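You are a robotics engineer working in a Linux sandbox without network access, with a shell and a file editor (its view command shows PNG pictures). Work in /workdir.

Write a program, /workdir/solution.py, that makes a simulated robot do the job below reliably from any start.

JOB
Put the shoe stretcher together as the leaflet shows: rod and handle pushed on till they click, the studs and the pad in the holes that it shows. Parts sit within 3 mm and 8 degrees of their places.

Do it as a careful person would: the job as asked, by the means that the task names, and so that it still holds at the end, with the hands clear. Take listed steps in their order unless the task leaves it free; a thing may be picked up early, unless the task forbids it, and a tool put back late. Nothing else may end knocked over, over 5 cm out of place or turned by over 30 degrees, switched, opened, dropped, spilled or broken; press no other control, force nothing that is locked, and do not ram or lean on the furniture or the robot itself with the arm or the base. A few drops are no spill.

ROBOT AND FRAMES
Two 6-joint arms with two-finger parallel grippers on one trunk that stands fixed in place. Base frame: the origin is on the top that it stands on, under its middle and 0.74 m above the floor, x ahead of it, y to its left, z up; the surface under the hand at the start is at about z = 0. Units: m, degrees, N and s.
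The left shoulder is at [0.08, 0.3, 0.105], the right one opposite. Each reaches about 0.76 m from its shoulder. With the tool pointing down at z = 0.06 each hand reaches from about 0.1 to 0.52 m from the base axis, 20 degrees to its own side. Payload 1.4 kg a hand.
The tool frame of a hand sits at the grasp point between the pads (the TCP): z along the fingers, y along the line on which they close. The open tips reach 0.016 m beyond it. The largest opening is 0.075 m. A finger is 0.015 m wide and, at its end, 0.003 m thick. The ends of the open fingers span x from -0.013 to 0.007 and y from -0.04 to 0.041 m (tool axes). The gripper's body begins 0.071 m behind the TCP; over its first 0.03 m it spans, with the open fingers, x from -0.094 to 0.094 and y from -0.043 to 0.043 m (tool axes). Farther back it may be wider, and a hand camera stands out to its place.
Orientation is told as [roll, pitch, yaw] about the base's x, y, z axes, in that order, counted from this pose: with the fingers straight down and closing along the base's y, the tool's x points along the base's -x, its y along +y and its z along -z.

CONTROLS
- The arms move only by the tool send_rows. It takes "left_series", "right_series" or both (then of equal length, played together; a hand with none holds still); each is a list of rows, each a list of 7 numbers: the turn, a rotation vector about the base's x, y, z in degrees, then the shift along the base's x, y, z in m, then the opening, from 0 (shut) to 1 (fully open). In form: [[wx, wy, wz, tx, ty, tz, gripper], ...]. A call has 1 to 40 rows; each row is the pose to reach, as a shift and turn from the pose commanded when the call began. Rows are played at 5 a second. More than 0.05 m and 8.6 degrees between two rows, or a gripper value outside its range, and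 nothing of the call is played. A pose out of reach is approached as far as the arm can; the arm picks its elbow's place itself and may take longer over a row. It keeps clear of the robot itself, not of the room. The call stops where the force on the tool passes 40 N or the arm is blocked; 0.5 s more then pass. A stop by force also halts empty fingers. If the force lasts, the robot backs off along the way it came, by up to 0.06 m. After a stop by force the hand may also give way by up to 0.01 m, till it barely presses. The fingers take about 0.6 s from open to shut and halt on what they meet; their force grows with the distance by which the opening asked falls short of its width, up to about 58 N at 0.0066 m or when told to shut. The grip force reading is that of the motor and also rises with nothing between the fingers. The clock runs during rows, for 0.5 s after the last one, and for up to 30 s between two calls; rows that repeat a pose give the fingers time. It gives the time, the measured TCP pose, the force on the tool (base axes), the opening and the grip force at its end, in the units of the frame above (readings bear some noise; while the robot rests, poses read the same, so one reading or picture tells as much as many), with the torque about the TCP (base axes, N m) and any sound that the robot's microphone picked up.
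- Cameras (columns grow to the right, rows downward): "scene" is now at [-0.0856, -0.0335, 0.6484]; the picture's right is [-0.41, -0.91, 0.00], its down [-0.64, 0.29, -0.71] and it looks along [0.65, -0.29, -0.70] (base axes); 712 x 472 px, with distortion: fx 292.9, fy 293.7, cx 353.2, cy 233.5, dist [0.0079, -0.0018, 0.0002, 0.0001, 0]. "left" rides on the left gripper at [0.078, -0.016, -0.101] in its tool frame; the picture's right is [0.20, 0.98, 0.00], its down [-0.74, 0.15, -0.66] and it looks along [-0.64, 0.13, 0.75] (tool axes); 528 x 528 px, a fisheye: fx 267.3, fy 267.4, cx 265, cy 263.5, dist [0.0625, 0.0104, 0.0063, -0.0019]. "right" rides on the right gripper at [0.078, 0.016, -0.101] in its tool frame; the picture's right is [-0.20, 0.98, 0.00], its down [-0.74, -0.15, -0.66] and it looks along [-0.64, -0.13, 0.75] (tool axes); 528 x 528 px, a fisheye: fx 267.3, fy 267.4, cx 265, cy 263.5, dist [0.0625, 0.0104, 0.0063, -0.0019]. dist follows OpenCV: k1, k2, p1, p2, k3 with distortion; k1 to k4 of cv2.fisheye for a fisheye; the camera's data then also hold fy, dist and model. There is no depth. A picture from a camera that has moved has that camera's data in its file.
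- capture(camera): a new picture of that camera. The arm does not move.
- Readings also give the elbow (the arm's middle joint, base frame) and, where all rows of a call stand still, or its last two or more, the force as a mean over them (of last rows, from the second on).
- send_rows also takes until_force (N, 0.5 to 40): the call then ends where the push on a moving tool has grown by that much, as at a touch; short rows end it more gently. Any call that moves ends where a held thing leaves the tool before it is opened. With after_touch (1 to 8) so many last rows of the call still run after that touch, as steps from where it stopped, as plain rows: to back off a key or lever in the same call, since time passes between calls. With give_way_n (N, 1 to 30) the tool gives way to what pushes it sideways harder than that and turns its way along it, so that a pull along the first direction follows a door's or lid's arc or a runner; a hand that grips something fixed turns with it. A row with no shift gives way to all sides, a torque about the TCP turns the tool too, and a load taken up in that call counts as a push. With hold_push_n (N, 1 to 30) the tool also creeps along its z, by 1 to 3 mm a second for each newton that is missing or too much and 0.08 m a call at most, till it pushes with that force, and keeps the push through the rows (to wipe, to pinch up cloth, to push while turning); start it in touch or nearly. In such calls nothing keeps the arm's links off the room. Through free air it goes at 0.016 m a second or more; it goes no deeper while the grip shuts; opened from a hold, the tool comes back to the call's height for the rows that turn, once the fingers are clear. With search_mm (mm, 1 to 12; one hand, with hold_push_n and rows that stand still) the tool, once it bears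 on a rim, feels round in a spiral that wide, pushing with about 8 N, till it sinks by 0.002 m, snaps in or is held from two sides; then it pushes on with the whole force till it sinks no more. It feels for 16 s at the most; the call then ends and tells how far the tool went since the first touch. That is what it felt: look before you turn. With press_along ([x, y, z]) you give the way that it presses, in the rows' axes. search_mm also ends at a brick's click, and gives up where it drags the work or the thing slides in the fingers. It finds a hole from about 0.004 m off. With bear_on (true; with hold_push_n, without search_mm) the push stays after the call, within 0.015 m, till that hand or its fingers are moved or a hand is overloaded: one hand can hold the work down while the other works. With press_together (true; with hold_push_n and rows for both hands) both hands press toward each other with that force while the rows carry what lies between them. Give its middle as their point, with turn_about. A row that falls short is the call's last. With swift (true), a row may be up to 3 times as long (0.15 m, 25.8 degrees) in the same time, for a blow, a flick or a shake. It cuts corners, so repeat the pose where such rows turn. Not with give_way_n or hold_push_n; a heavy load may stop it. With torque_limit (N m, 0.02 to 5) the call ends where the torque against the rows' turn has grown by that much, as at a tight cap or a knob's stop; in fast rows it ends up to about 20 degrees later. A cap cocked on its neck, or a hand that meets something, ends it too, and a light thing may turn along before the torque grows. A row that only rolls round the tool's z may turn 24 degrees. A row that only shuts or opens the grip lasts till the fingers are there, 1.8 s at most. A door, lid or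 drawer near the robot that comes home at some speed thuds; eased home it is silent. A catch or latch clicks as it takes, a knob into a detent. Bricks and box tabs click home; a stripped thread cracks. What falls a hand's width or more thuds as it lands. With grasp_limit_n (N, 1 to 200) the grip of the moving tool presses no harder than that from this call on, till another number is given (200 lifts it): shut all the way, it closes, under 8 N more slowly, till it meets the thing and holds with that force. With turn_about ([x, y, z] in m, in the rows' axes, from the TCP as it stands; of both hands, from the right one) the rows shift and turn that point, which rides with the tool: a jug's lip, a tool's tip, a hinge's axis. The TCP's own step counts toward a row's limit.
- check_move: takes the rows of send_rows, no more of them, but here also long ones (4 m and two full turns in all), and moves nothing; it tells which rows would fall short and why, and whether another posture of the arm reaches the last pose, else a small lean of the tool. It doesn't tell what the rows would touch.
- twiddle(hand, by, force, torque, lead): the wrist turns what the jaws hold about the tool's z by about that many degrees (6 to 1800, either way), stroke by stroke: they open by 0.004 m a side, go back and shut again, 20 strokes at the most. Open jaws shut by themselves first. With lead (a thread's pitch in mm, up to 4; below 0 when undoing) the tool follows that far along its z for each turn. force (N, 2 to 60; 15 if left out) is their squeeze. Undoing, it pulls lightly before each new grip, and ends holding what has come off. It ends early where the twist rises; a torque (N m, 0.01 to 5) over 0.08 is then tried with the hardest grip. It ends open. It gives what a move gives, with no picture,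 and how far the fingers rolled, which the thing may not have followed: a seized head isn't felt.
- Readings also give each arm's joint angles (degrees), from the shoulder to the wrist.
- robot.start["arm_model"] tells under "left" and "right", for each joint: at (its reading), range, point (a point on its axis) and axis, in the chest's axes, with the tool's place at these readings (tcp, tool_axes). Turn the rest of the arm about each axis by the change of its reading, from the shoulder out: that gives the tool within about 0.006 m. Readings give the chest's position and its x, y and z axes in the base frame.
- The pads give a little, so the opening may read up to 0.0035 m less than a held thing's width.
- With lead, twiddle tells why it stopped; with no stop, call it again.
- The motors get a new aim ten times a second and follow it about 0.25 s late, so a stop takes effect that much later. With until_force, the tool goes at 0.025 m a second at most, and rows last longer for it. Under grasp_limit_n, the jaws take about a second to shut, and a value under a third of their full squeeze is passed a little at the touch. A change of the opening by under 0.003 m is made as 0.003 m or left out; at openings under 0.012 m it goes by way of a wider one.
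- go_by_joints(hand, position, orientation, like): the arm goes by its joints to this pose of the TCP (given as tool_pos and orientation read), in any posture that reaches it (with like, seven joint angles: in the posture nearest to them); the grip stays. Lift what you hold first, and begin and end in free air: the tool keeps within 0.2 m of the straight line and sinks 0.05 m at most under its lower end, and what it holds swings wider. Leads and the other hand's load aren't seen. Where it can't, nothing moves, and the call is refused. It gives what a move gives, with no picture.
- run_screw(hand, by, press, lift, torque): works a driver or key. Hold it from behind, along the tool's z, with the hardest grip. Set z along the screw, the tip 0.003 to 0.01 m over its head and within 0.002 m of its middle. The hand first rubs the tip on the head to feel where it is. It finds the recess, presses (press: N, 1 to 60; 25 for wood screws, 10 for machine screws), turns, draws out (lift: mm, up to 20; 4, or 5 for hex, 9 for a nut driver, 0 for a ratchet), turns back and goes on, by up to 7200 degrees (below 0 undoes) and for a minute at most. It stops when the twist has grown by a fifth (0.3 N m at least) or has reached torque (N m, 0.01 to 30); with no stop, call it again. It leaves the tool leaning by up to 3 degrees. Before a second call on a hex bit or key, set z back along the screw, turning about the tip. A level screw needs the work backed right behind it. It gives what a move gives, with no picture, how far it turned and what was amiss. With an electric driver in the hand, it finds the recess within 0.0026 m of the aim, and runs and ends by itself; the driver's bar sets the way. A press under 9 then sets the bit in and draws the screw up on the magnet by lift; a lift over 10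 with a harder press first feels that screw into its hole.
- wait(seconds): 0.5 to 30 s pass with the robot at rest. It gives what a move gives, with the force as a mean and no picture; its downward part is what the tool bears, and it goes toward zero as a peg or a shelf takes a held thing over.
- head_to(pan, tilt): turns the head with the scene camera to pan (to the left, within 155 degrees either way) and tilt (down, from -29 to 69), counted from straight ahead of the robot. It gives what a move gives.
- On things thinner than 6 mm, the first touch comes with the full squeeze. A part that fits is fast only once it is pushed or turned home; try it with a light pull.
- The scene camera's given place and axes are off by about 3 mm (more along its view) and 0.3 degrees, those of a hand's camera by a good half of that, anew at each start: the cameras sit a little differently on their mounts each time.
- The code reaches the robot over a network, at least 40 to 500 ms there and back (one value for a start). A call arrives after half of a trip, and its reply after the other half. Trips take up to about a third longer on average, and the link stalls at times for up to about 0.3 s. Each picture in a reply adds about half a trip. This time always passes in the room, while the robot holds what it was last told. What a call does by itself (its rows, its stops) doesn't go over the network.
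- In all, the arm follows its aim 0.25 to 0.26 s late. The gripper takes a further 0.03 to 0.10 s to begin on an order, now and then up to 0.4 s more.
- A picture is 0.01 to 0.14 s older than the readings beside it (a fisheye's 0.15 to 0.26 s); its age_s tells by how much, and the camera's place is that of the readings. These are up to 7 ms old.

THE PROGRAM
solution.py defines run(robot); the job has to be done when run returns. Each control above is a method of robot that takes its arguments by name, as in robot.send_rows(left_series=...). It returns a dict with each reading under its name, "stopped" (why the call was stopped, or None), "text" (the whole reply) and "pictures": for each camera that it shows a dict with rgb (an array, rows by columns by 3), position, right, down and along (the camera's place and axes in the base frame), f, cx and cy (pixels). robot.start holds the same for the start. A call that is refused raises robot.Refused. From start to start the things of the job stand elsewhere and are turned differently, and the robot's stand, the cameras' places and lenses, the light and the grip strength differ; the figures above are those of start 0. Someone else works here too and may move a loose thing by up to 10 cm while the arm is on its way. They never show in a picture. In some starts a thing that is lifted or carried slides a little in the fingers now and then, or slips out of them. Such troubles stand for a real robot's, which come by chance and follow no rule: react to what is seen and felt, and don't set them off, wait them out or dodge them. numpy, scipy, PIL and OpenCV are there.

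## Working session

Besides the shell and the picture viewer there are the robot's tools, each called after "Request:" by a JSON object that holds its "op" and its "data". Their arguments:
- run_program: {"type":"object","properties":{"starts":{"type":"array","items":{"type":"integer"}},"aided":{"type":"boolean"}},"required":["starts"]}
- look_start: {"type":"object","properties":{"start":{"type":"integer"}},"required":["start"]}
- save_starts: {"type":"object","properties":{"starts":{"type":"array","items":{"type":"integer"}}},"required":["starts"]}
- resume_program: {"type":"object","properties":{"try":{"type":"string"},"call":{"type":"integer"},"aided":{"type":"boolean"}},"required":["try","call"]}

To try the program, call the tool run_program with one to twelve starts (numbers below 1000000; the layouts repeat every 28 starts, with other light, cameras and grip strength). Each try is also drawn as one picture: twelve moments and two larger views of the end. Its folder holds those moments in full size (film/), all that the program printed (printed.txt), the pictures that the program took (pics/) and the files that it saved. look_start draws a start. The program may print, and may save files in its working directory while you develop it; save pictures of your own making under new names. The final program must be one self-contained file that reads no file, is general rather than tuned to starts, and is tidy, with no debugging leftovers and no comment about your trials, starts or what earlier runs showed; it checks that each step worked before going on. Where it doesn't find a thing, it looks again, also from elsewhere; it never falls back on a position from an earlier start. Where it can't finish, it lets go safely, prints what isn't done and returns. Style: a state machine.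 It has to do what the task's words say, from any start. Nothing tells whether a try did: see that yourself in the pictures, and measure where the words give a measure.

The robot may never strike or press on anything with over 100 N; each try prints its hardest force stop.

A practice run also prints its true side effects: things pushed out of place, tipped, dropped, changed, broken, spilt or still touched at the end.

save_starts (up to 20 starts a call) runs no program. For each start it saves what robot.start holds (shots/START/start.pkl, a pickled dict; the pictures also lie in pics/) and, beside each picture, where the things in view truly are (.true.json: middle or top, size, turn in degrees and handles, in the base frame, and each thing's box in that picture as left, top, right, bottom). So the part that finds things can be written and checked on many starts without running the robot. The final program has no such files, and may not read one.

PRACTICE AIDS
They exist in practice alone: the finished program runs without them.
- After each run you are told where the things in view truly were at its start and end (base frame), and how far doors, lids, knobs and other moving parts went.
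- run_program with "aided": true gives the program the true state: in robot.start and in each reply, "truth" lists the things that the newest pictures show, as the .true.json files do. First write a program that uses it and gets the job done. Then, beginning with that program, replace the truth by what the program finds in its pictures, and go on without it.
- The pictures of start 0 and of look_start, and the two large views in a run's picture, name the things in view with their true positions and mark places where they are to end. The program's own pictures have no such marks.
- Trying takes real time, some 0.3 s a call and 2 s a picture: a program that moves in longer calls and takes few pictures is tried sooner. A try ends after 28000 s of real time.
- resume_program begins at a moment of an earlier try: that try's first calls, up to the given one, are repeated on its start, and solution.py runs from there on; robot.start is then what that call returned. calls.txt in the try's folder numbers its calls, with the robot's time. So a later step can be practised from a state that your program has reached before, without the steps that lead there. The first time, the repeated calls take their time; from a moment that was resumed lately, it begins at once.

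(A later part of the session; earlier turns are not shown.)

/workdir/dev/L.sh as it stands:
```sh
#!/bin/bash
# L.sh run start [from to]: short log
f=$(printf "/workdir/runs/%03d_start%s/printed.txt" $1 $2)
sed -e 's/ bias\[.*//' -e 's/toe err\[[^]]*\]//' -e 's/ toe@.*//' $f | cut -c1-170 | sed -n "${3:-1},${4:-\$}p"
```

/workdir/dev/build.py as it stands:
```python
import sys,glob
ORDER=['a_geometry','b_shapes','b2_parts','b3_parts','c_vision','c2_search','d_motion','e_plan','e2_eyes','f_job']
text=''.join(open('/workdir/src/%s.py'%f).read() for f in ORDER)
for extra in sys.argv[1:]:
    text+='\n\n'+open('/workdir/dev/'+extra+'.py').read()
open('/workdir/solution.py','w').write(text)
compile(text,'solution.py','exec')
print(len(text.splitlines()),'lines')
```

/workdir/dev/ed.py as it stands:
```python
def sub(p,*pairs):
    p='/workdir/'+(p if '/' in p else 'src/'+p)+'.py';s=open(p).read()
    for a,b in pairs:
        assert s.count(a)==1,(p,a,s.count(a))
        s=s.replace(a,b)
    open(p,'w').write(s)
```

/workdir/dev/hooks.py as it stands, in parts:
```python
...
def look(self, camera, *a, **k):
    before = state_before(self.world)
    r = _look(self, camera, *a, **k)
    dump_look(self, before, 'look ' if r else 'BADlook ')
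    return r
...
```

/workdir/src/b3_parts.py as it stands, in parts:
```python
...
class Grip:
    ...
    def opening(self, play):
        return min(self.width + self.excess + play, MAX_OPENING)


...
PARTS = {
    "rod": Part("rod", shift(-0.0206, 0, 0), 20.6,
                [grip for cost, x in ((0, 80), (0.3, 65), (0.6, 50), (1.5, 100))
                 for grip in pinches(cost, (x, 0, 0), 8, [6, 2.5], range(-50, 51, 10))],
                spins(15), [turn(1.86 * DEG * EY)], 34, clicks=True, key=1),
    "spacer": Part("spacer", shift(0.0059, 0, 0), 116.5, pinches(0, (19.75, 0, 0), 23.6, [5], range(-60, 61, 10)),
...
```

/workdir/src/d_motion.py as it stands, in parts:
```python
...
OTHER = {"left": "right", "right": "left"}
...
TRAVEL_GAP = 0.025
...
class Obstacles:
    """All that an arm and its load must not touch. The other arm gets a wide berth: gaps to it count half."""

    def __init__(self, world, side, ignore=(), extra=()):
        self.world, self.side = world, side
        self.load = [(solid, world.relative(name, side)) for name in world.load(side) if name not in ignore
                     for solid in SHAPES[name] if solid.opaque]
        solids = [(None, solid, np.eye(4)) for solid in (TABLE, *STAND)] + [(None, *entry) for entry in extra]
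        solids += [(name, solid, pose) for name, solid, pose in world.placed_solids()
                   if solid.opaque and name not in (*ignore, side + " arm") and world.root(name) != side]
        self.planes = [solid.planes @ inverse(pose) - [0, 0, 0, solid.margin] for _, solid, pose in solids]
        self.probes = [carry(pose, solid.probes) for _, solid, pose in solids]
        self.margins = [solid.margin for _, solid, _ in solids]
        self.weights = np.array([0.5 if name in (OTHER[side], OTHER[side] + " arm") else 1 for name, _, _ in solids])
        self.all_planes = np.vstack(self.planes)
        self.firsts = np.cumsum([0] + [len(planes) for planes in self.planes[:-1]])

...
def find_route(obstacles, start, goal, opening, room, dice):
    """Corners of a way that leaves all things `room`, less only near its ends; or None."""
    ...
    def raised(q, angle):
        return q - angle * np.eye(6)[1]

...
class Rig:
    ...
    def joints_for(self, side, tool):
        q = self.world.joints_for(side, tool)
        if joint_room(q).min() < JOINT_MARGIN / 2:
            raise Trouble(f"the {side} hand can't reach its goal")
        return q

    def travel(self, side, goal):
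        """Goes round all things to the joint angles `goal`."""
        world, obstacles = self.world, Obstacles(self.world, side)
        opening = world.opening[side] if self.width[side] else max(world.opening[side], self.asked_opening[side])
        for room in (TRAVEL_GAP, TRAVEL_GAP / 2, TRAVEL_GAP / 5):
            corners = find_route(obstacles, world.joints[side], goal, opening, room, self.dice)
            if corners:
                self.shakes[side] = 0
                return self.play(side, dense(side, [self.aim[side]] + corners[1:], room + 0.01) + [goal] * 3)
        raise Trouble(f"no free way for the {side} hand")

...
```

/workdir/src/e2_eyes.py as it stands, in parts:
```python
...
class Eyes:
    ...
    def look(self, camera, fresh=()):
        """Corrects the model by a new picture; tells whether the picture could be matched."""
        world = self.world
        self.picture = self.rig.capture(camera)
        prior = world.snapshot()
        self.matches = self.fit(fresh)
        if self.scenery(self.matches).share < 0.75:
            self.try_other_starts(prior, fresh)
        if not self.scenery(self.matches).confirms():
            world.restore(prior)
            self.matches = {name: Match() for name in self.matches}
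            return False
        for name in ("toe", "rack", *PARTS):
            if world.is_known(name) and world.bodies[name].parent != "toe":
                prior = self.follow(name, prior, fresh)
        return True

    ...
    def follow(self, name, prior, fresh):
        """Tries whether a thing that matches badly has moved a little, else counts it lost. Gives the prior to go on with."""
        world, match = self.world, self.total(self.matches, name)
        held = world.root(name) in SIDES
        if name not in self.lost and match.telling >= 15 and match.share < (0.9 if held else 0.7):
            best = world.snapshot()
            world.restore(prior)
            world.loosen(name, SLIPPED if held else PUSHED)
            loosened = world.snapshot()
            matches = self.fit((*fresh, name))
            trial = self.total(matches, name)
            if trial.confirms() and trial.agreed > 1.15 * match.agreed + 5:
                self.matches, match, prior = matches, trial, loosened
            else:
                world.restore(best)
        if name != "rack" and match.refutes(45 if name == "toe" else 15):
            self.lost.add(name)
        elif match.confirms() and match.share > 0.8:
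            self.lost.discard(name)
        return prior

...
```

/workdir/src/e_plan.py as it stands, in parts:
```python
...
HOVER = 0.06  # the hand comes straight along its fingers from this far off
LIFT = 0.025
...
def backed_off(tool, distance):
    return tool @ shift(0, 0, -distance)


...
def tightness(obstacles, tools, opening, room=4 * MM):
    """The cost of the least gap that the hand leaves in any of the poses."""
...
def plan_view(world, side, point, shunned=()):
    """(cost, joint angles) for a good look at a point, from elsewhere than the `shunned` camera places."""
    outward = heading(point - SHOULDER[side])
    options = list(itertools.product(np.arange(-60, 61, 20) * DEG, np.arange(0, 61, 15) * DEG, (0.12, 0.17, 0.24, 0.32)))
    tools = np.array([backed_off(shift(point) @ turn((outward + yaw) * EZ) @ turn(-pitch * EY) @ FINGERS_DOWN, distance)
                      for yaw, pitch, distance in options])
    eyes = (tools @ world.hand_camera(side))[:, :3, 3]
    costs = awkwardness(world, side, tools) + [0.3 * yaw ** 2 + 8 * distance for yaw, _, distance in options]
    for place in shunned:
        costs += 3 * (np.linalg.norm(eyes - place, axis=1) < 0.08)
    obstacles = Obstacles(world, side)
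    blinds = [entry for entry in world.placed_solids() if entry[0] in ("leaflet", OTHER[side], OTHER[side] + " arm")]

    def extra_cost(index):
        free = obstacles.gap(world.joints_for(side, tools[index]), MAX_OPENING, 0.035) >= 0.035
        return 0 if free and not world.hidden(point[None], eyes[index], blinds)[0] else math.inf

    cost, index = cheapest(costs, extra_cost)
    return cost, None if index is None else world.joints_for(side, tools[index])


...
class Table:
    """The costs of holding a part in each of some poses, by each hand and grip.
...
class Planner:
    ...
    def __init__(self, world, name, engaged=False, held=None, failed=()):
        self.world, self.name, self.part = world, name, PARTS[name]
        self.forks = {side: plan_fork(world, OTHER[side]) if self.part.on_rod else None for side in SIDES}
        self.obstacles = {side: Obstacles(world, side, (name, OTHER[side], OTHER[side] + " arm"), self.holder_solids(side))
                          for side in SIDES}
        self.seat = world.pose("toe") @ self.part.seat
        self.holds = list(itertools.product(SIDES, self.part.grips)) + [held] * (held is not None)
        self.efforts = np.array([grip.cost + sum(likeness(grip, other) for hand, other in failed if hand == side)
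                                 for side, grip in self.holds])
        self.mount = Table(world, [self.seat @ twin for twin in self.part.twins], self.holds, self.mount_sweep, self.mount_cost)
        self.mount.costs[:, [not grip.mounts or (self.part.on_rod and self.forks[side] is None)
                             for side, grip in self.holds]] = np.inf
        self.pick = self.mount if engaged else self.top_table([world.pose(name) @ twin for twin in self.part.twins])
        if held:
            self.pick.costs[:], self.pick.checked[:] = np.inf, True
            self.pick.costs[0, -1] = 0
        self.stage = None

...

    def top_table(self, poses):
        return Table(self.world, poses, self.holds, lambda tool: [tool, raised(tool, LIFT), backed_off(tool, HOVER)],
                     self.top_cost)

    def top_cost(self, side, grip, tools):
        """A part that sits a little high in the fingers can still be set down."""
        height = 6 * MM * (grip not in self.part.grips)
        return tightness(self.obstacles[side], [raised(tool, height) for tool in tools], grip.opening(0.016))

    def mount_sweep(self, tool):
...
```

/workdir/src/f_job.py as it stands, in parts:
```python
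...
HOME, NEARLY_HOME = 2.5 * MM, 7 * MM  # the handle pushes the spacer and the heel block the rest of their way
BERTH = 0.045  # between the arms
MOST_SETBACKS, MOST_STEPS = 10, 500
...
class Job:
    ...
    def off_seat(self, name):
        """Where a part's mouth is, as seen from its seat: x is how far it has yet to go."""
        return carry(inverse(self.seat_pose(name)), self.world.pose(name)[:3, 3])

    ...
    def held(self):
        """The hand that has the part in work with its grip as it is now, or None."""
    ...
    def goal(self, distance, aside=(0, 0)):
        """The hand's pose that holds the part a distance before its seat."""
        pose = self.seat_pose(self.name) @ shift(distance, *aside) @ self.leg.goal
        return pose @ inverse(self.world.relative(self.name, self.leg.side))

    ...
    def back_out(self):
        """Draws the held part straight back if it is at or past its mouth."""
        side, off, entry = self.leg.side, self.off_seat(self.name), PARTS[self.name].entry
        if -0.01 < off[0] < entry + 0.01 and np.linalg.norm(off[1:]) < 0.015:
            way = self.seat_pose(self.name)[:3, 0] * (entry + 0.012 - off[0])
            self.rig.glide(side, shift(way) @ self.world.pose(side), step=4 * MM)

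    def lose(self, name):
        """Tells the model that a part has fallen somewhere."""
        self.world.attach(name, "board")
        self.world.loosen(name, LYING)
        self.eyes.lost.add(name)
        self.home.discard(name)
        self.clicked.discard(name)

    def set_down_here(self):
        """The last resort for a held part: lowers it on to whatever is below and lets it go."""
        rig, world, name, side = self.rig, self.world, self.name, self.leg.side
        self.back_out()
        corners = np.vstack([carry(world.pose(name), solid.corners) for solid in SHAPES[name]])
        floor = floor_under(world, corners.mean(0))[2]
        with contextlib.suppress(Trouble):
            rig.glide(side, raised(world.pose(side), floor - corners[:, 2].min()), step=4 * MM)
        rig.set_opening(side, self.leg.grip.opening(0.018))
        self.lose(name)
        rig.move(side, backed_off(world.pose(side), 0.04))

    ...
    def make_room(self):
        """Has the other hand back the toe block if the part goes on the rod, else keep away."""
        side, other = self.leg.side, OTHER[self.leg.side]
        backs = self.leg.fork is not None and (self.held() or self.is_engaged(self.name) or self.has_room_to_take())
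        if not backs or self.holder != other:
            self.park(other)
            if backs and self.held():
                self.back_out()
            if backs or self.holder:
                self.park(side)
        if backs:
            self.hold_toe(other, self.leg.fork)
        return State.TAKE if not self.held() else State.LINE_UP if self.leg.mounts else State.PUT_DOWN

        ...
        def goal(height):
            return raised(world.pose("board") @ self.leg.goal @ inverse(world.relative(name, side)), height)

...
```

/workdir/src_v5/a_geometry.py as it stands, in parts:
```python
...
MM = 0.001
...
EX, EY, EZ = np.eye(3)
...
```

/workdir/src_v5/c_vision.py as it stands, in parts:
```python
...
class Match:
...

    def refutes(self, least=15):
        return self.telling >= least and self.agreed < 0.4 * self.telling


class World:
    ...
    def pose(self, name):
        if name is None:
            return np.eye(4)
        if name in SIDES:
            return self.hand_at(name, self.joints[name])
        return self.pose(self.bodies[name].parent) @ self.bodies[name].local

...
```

```bash
cd /workdir; cat > /tmp/e4.py <<'EOF'
exec(open('/workdir/dev/ed.py').read())
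sub('d_motion',
('''    """All that an arm and its load must not touch. The other arm gets a wide berth: gaps to it count half."""

    def __init__(self, world, side, ignore=(), extra=()):
''','''    """All that an arm and its load must not touch. berth: how many times wider a gap to the other arm has to be."""

    def __init__(self, world, side, ignore=(), extra=(), berth=1):
'''),
('''[0.5 if name in (OTHER''','''[1 / berth if name in (OTHER'''),
('''        world, obstacles = self.world, Obstacles(self.world, side)
        opening''','''        world = self.world
        opening'''),
('''        for room in (TRAVEL_GAP, TRAVEL_GAP / 2, TRAVEL_GAP / 5):
            corners = find_route(obstacles, world''','''        for room, berth in ((TRAVEL_GAP, 2), (TRAVEL_GAP, 1), (TRAVEL_GAP / 2, 1), (TRAVEL_GAP / 5, 1)):
            corners = find_route(Obstacles(world, side, berth=berth), world'''),
)
sub('e_plan',
('''    obstacles = Obstacles(world, side)
    blinds''','''    obstacles = Obstacles(world, side, berth=2)
    blinds'''),
('''self.top_table([world.pose(name) @ twin for twin in self.part.twins])''','''self.top_table([world.pose(name) @ twin for twin in self.part.twins], True)'''),
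('''    def top_table(self, poses):
        return Table(self.world, poses, self.holds, lambda tool: [tool, raised(tool, LIFT), backed_off(tool, HOVER)],
                     self.top_cost)

    def top_cost(self, side, grip, tools):
        """A part that sits a little high in the fingers can still be set down."""
        height = 6 * MM * (grip not in self.part.grips)
        return tightness(self.obstacles[side], [raised(tool, height) for tool in tools], grip.opening(0.016))
''','''    def top_table(self, poses, given=False):
        """Where the part's pose or the grip is given and can't be chosen, the fingertips may have to touch the mat."""
        def extra_cost(side, grip, tools):
            cost = tightness(self.obstacles[side], tools, grip.opening(0.016))
            if math.isinf(cost) and (given or grip not in self.part.grips):
                height = 3 * MM if given else 6 * MM
                return 2 + tightness(self.obstacles[side], [raised(tool, height) for tool in tools], grip.opening(0.016))
            return cost

        return Table(self.world, poses, self.holds, lambda tool: [tool, raised(tool, LIFT), backed_off(tool, HOVER)], extra_cost)
'''),
)
sub('c_vision',
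('''    def refutes(self, least=15):
        return self.telling >= least and self.agreed < 0.4 * self.telling
''','''    def refutes(self, least=15, share=0.4):
        return self.telling >= least and self.agreed < share * self.telling
'''))
sub('e2_eyes',
('''        if name != "rack" and match.refutes(45 if name == "toe" else 15):
''','''        large = name == "toe" or (held and PARTS[name].on_rod)
        if name != "rack" and match.refutes(45 if large else 15, 0.25 if held else 0.4):
'''))
sub('f_job',
('''BERTH = 0.045''','''BERTH = 0.035'''),
('''            if backs and self.held():
                self.back_out()
            if backs or self.holder:
''','''            if backs and self.held():
                self.bring_near()
            elif backs or self.holder:
'''),
('''    def lose(self, name):''','''    def bring_near(self):
        """Has the held part a little way before the place where it goes on."""
        side, entry = self.leg.side, PARTS[self.name].entry
        self.back_out()
        if np.linalg.norm(self.off_seat(self.name) - (entry + 0.012) * EX) > 0.02:
            self.rig.travel(side, self.rig.joints_for(side, raised(self.goal(entry + 0.015), 0.015)))
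            self.look(side, self.name, "toe")

    def lose(self, name):'''),
('''        self.back_out()
        if np.linalg.norm(self.off_seat(name) - (part.entry + 0.012) * EX) > 0.015:
            rig.travel(side, rig.joints_for(side, raised(self.goal(part.entry + 0.015), 0.015)))
            self.look(side, name, "toe")
        rig.settle''','''        self.bring_near()
        rig.settle'''),
)
EOF
python3 /tmp/e4.py; python3 dev/build.py hooks; dev/L.sh 28 333 128 176 | cut -c1-140
```

```text
2617 lines
      left c 0.6 g 0.0 [20.  0.  2.] tilt 10 q [-32  31  83  60  -8 -30] at [-27.3  40.7] yaw -0
MAKE_ROOM heel [call 148, 440 s, clock 376]
TAKE heel [call 154, 460 s, clock 403]
  look 54 [157] l heel 0.82/136 | heel err[7.2 -1. 0.1]  miss[-4.4 -5.5 -65.1]
  look 55 [159] l heel 0.70/93 handle 0.73/15 | heel err[7.4 -1. 0.1]  miss[-1.3 0.3 -34.8]
  look 56 [161] l heel 0.66/101 | heel err[7.4 -1.1 0. ]  miss[1.7 1.6 -17.6]
  look 57 [163] l heel 0.68/113 | heel err[7.3 -1. 0.1]  miss[-5.5 -2.1 -3.1]
  look 58 [165] l heel 0.67/109 | heel err[7.3 -0.9 0.1]  miss[1.5 -0.1 1. ]
  look 59 [168] l heel 0.71/101 | heel err[6.6 -0.7 0.3] 
   closed 60.5 for 52.0
PLAN heel [call 168, 485 s, clock 432]
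   plan cost 6.6
      left c 0.0 g 0.0 [24.  0. 12.] tilt 58 q [-24  62  40  30 -38 -24] at [302.2  56.9] yaw 131
      left c 2.2 g 0.0 [24.  0. 12.] tilt 59 q [-23  -7 148 -19  -3   0] at [-0.  82.7] yaw 90
      left c 0.8 g 0.0 [20.  0.  2.] tilt 10 q [ -22   26   90   70  -12 -111] at [-0.  82.7] yaw 90
      left c 0.6 g 0.0 [20.  0.  2.] tilt 10 q [-32  31  82  60  -8 -30] at [-27.6  40.7] yaw -0
MAKE_ROOM heel [call 168, 486 s, clock 432]
PUT_DOWN heel [call 168, 486 s, clock 432]
   followed heel [ 7.9 -4.   3.2  2.5 -1.8 -6.9]
  look 60 [170] l heel 0.71/95 | heel err[12.1 -0.5 -0. ] 
   followed heel [ 4.2 -2.6  2.6  1.3 -1.5 -3.8]
  look 61 [172] l heel 0.84/97 | heel err[9.2 0.5 1.1] 
  look 62 [176] l heel 0.79/62 | heel err[7.9 0. 0.1]  miss[-18.8 -12.1 -49.8]
CHOOSE heel [call 176, 509 s, clock 451]
PLAN heel [call 176, 509 s, clock 451]
   plan cost 1.3
      left c 0.7 g 0.0 [20.  0.  2.] tilt 10 q [ -22   27   88   71  -12 -109] at [ 0.6 81.1] yaw 88
      left c 0.6 g 0.0 [20.  0.  2.] tilt 10 q [-32  31  83  60  -7 -30] at [-27.8  40.7] yaw -0
MAKE_ROOM heel [call 176, 509 s, clock 451]
  look 63 [183] r heel 0.56/39 handle 0.65/20 | heel err[7.8 -0.4 0.2]  miss[-384.7 241.6 -110.7]
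  look 64 [185] r heel 0.62/34 | heel err[7.8 -0.5 0.2]  miss[-382.3 246.3 -110.8]
  look 65 [187] r heel 0.67/33 | heel err[7.7 -0.7 0.1]  miss[-381.2 248.3 -110.8]
  look 66 [189] r heel 0.41/32 handle 0.44/18 | heel err[8. -0.7 -0. ]  miss[-380.3 250. -111. ]
  look 67 [192] r heel 0.62/13 handle 0.63/19 | heel err[8. -0.7 -0. ]  miss[-379.5 251.2 -111.2]
TAKE heel [call 192, 545 s, clock 499]
  look 68 [197] l heel 0.91/142 | heel err[6.2 -1. 0.4]  miss[-2.6 -5. -64.5]
  look 69 [199] l heel 0.92/96 | heel err[6.2 -1.1 0.4]  miss[-0. -3.3 -37.9]
  look 70 [201] l heel 0.97/107 | heel err[6.2 -1.1 0.4]  miss[0.5 0.1 -15.9]
  look 71 [203] l heel 0.97/119 | heel err[6.2 -1.1 0.5]  miss[0.3 1. 0.8]
  look 72 [206] l heel 0.98/107 | heel err[6.7 -1.2 0.4] 
   closed 51.3 for 52.0
MAKE_ROOM heel [call 206, 572 s, clock 532]
LINE_UP heel [call 206, 572 s, clock 532]
   followed heel [ 0.2  1.5  0.3  1.7 -0.   3.5]
  look 73 [208] l heel 0.99/105 | heel err[6.1 -1.9 1.2]  off[90.3 5.4 10.6] tilt[0.1 -0.9]
   exert r 3deg [-3.6 -2.9 -5. ] F [-0.1 -2.7  6.7]
  look 74 [211] l heel 0.96/101 | heel err[5.6 -2.2 1.2]  off[89.1 -2.4 1.3] tilt[-0.5 -0.3]
  look 75 [213] l heel 0.96/92 | heel err[5.5 -1.7 1. ]  off[80.6 0.6 2.1] tilt[0. -0.3]
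  look 76 [215] l heel 0.96/101 | heel err[5.4 -1.9 0.5]  off[82.4 -1.6 8.4] tilt[-0.3 0.2]
```

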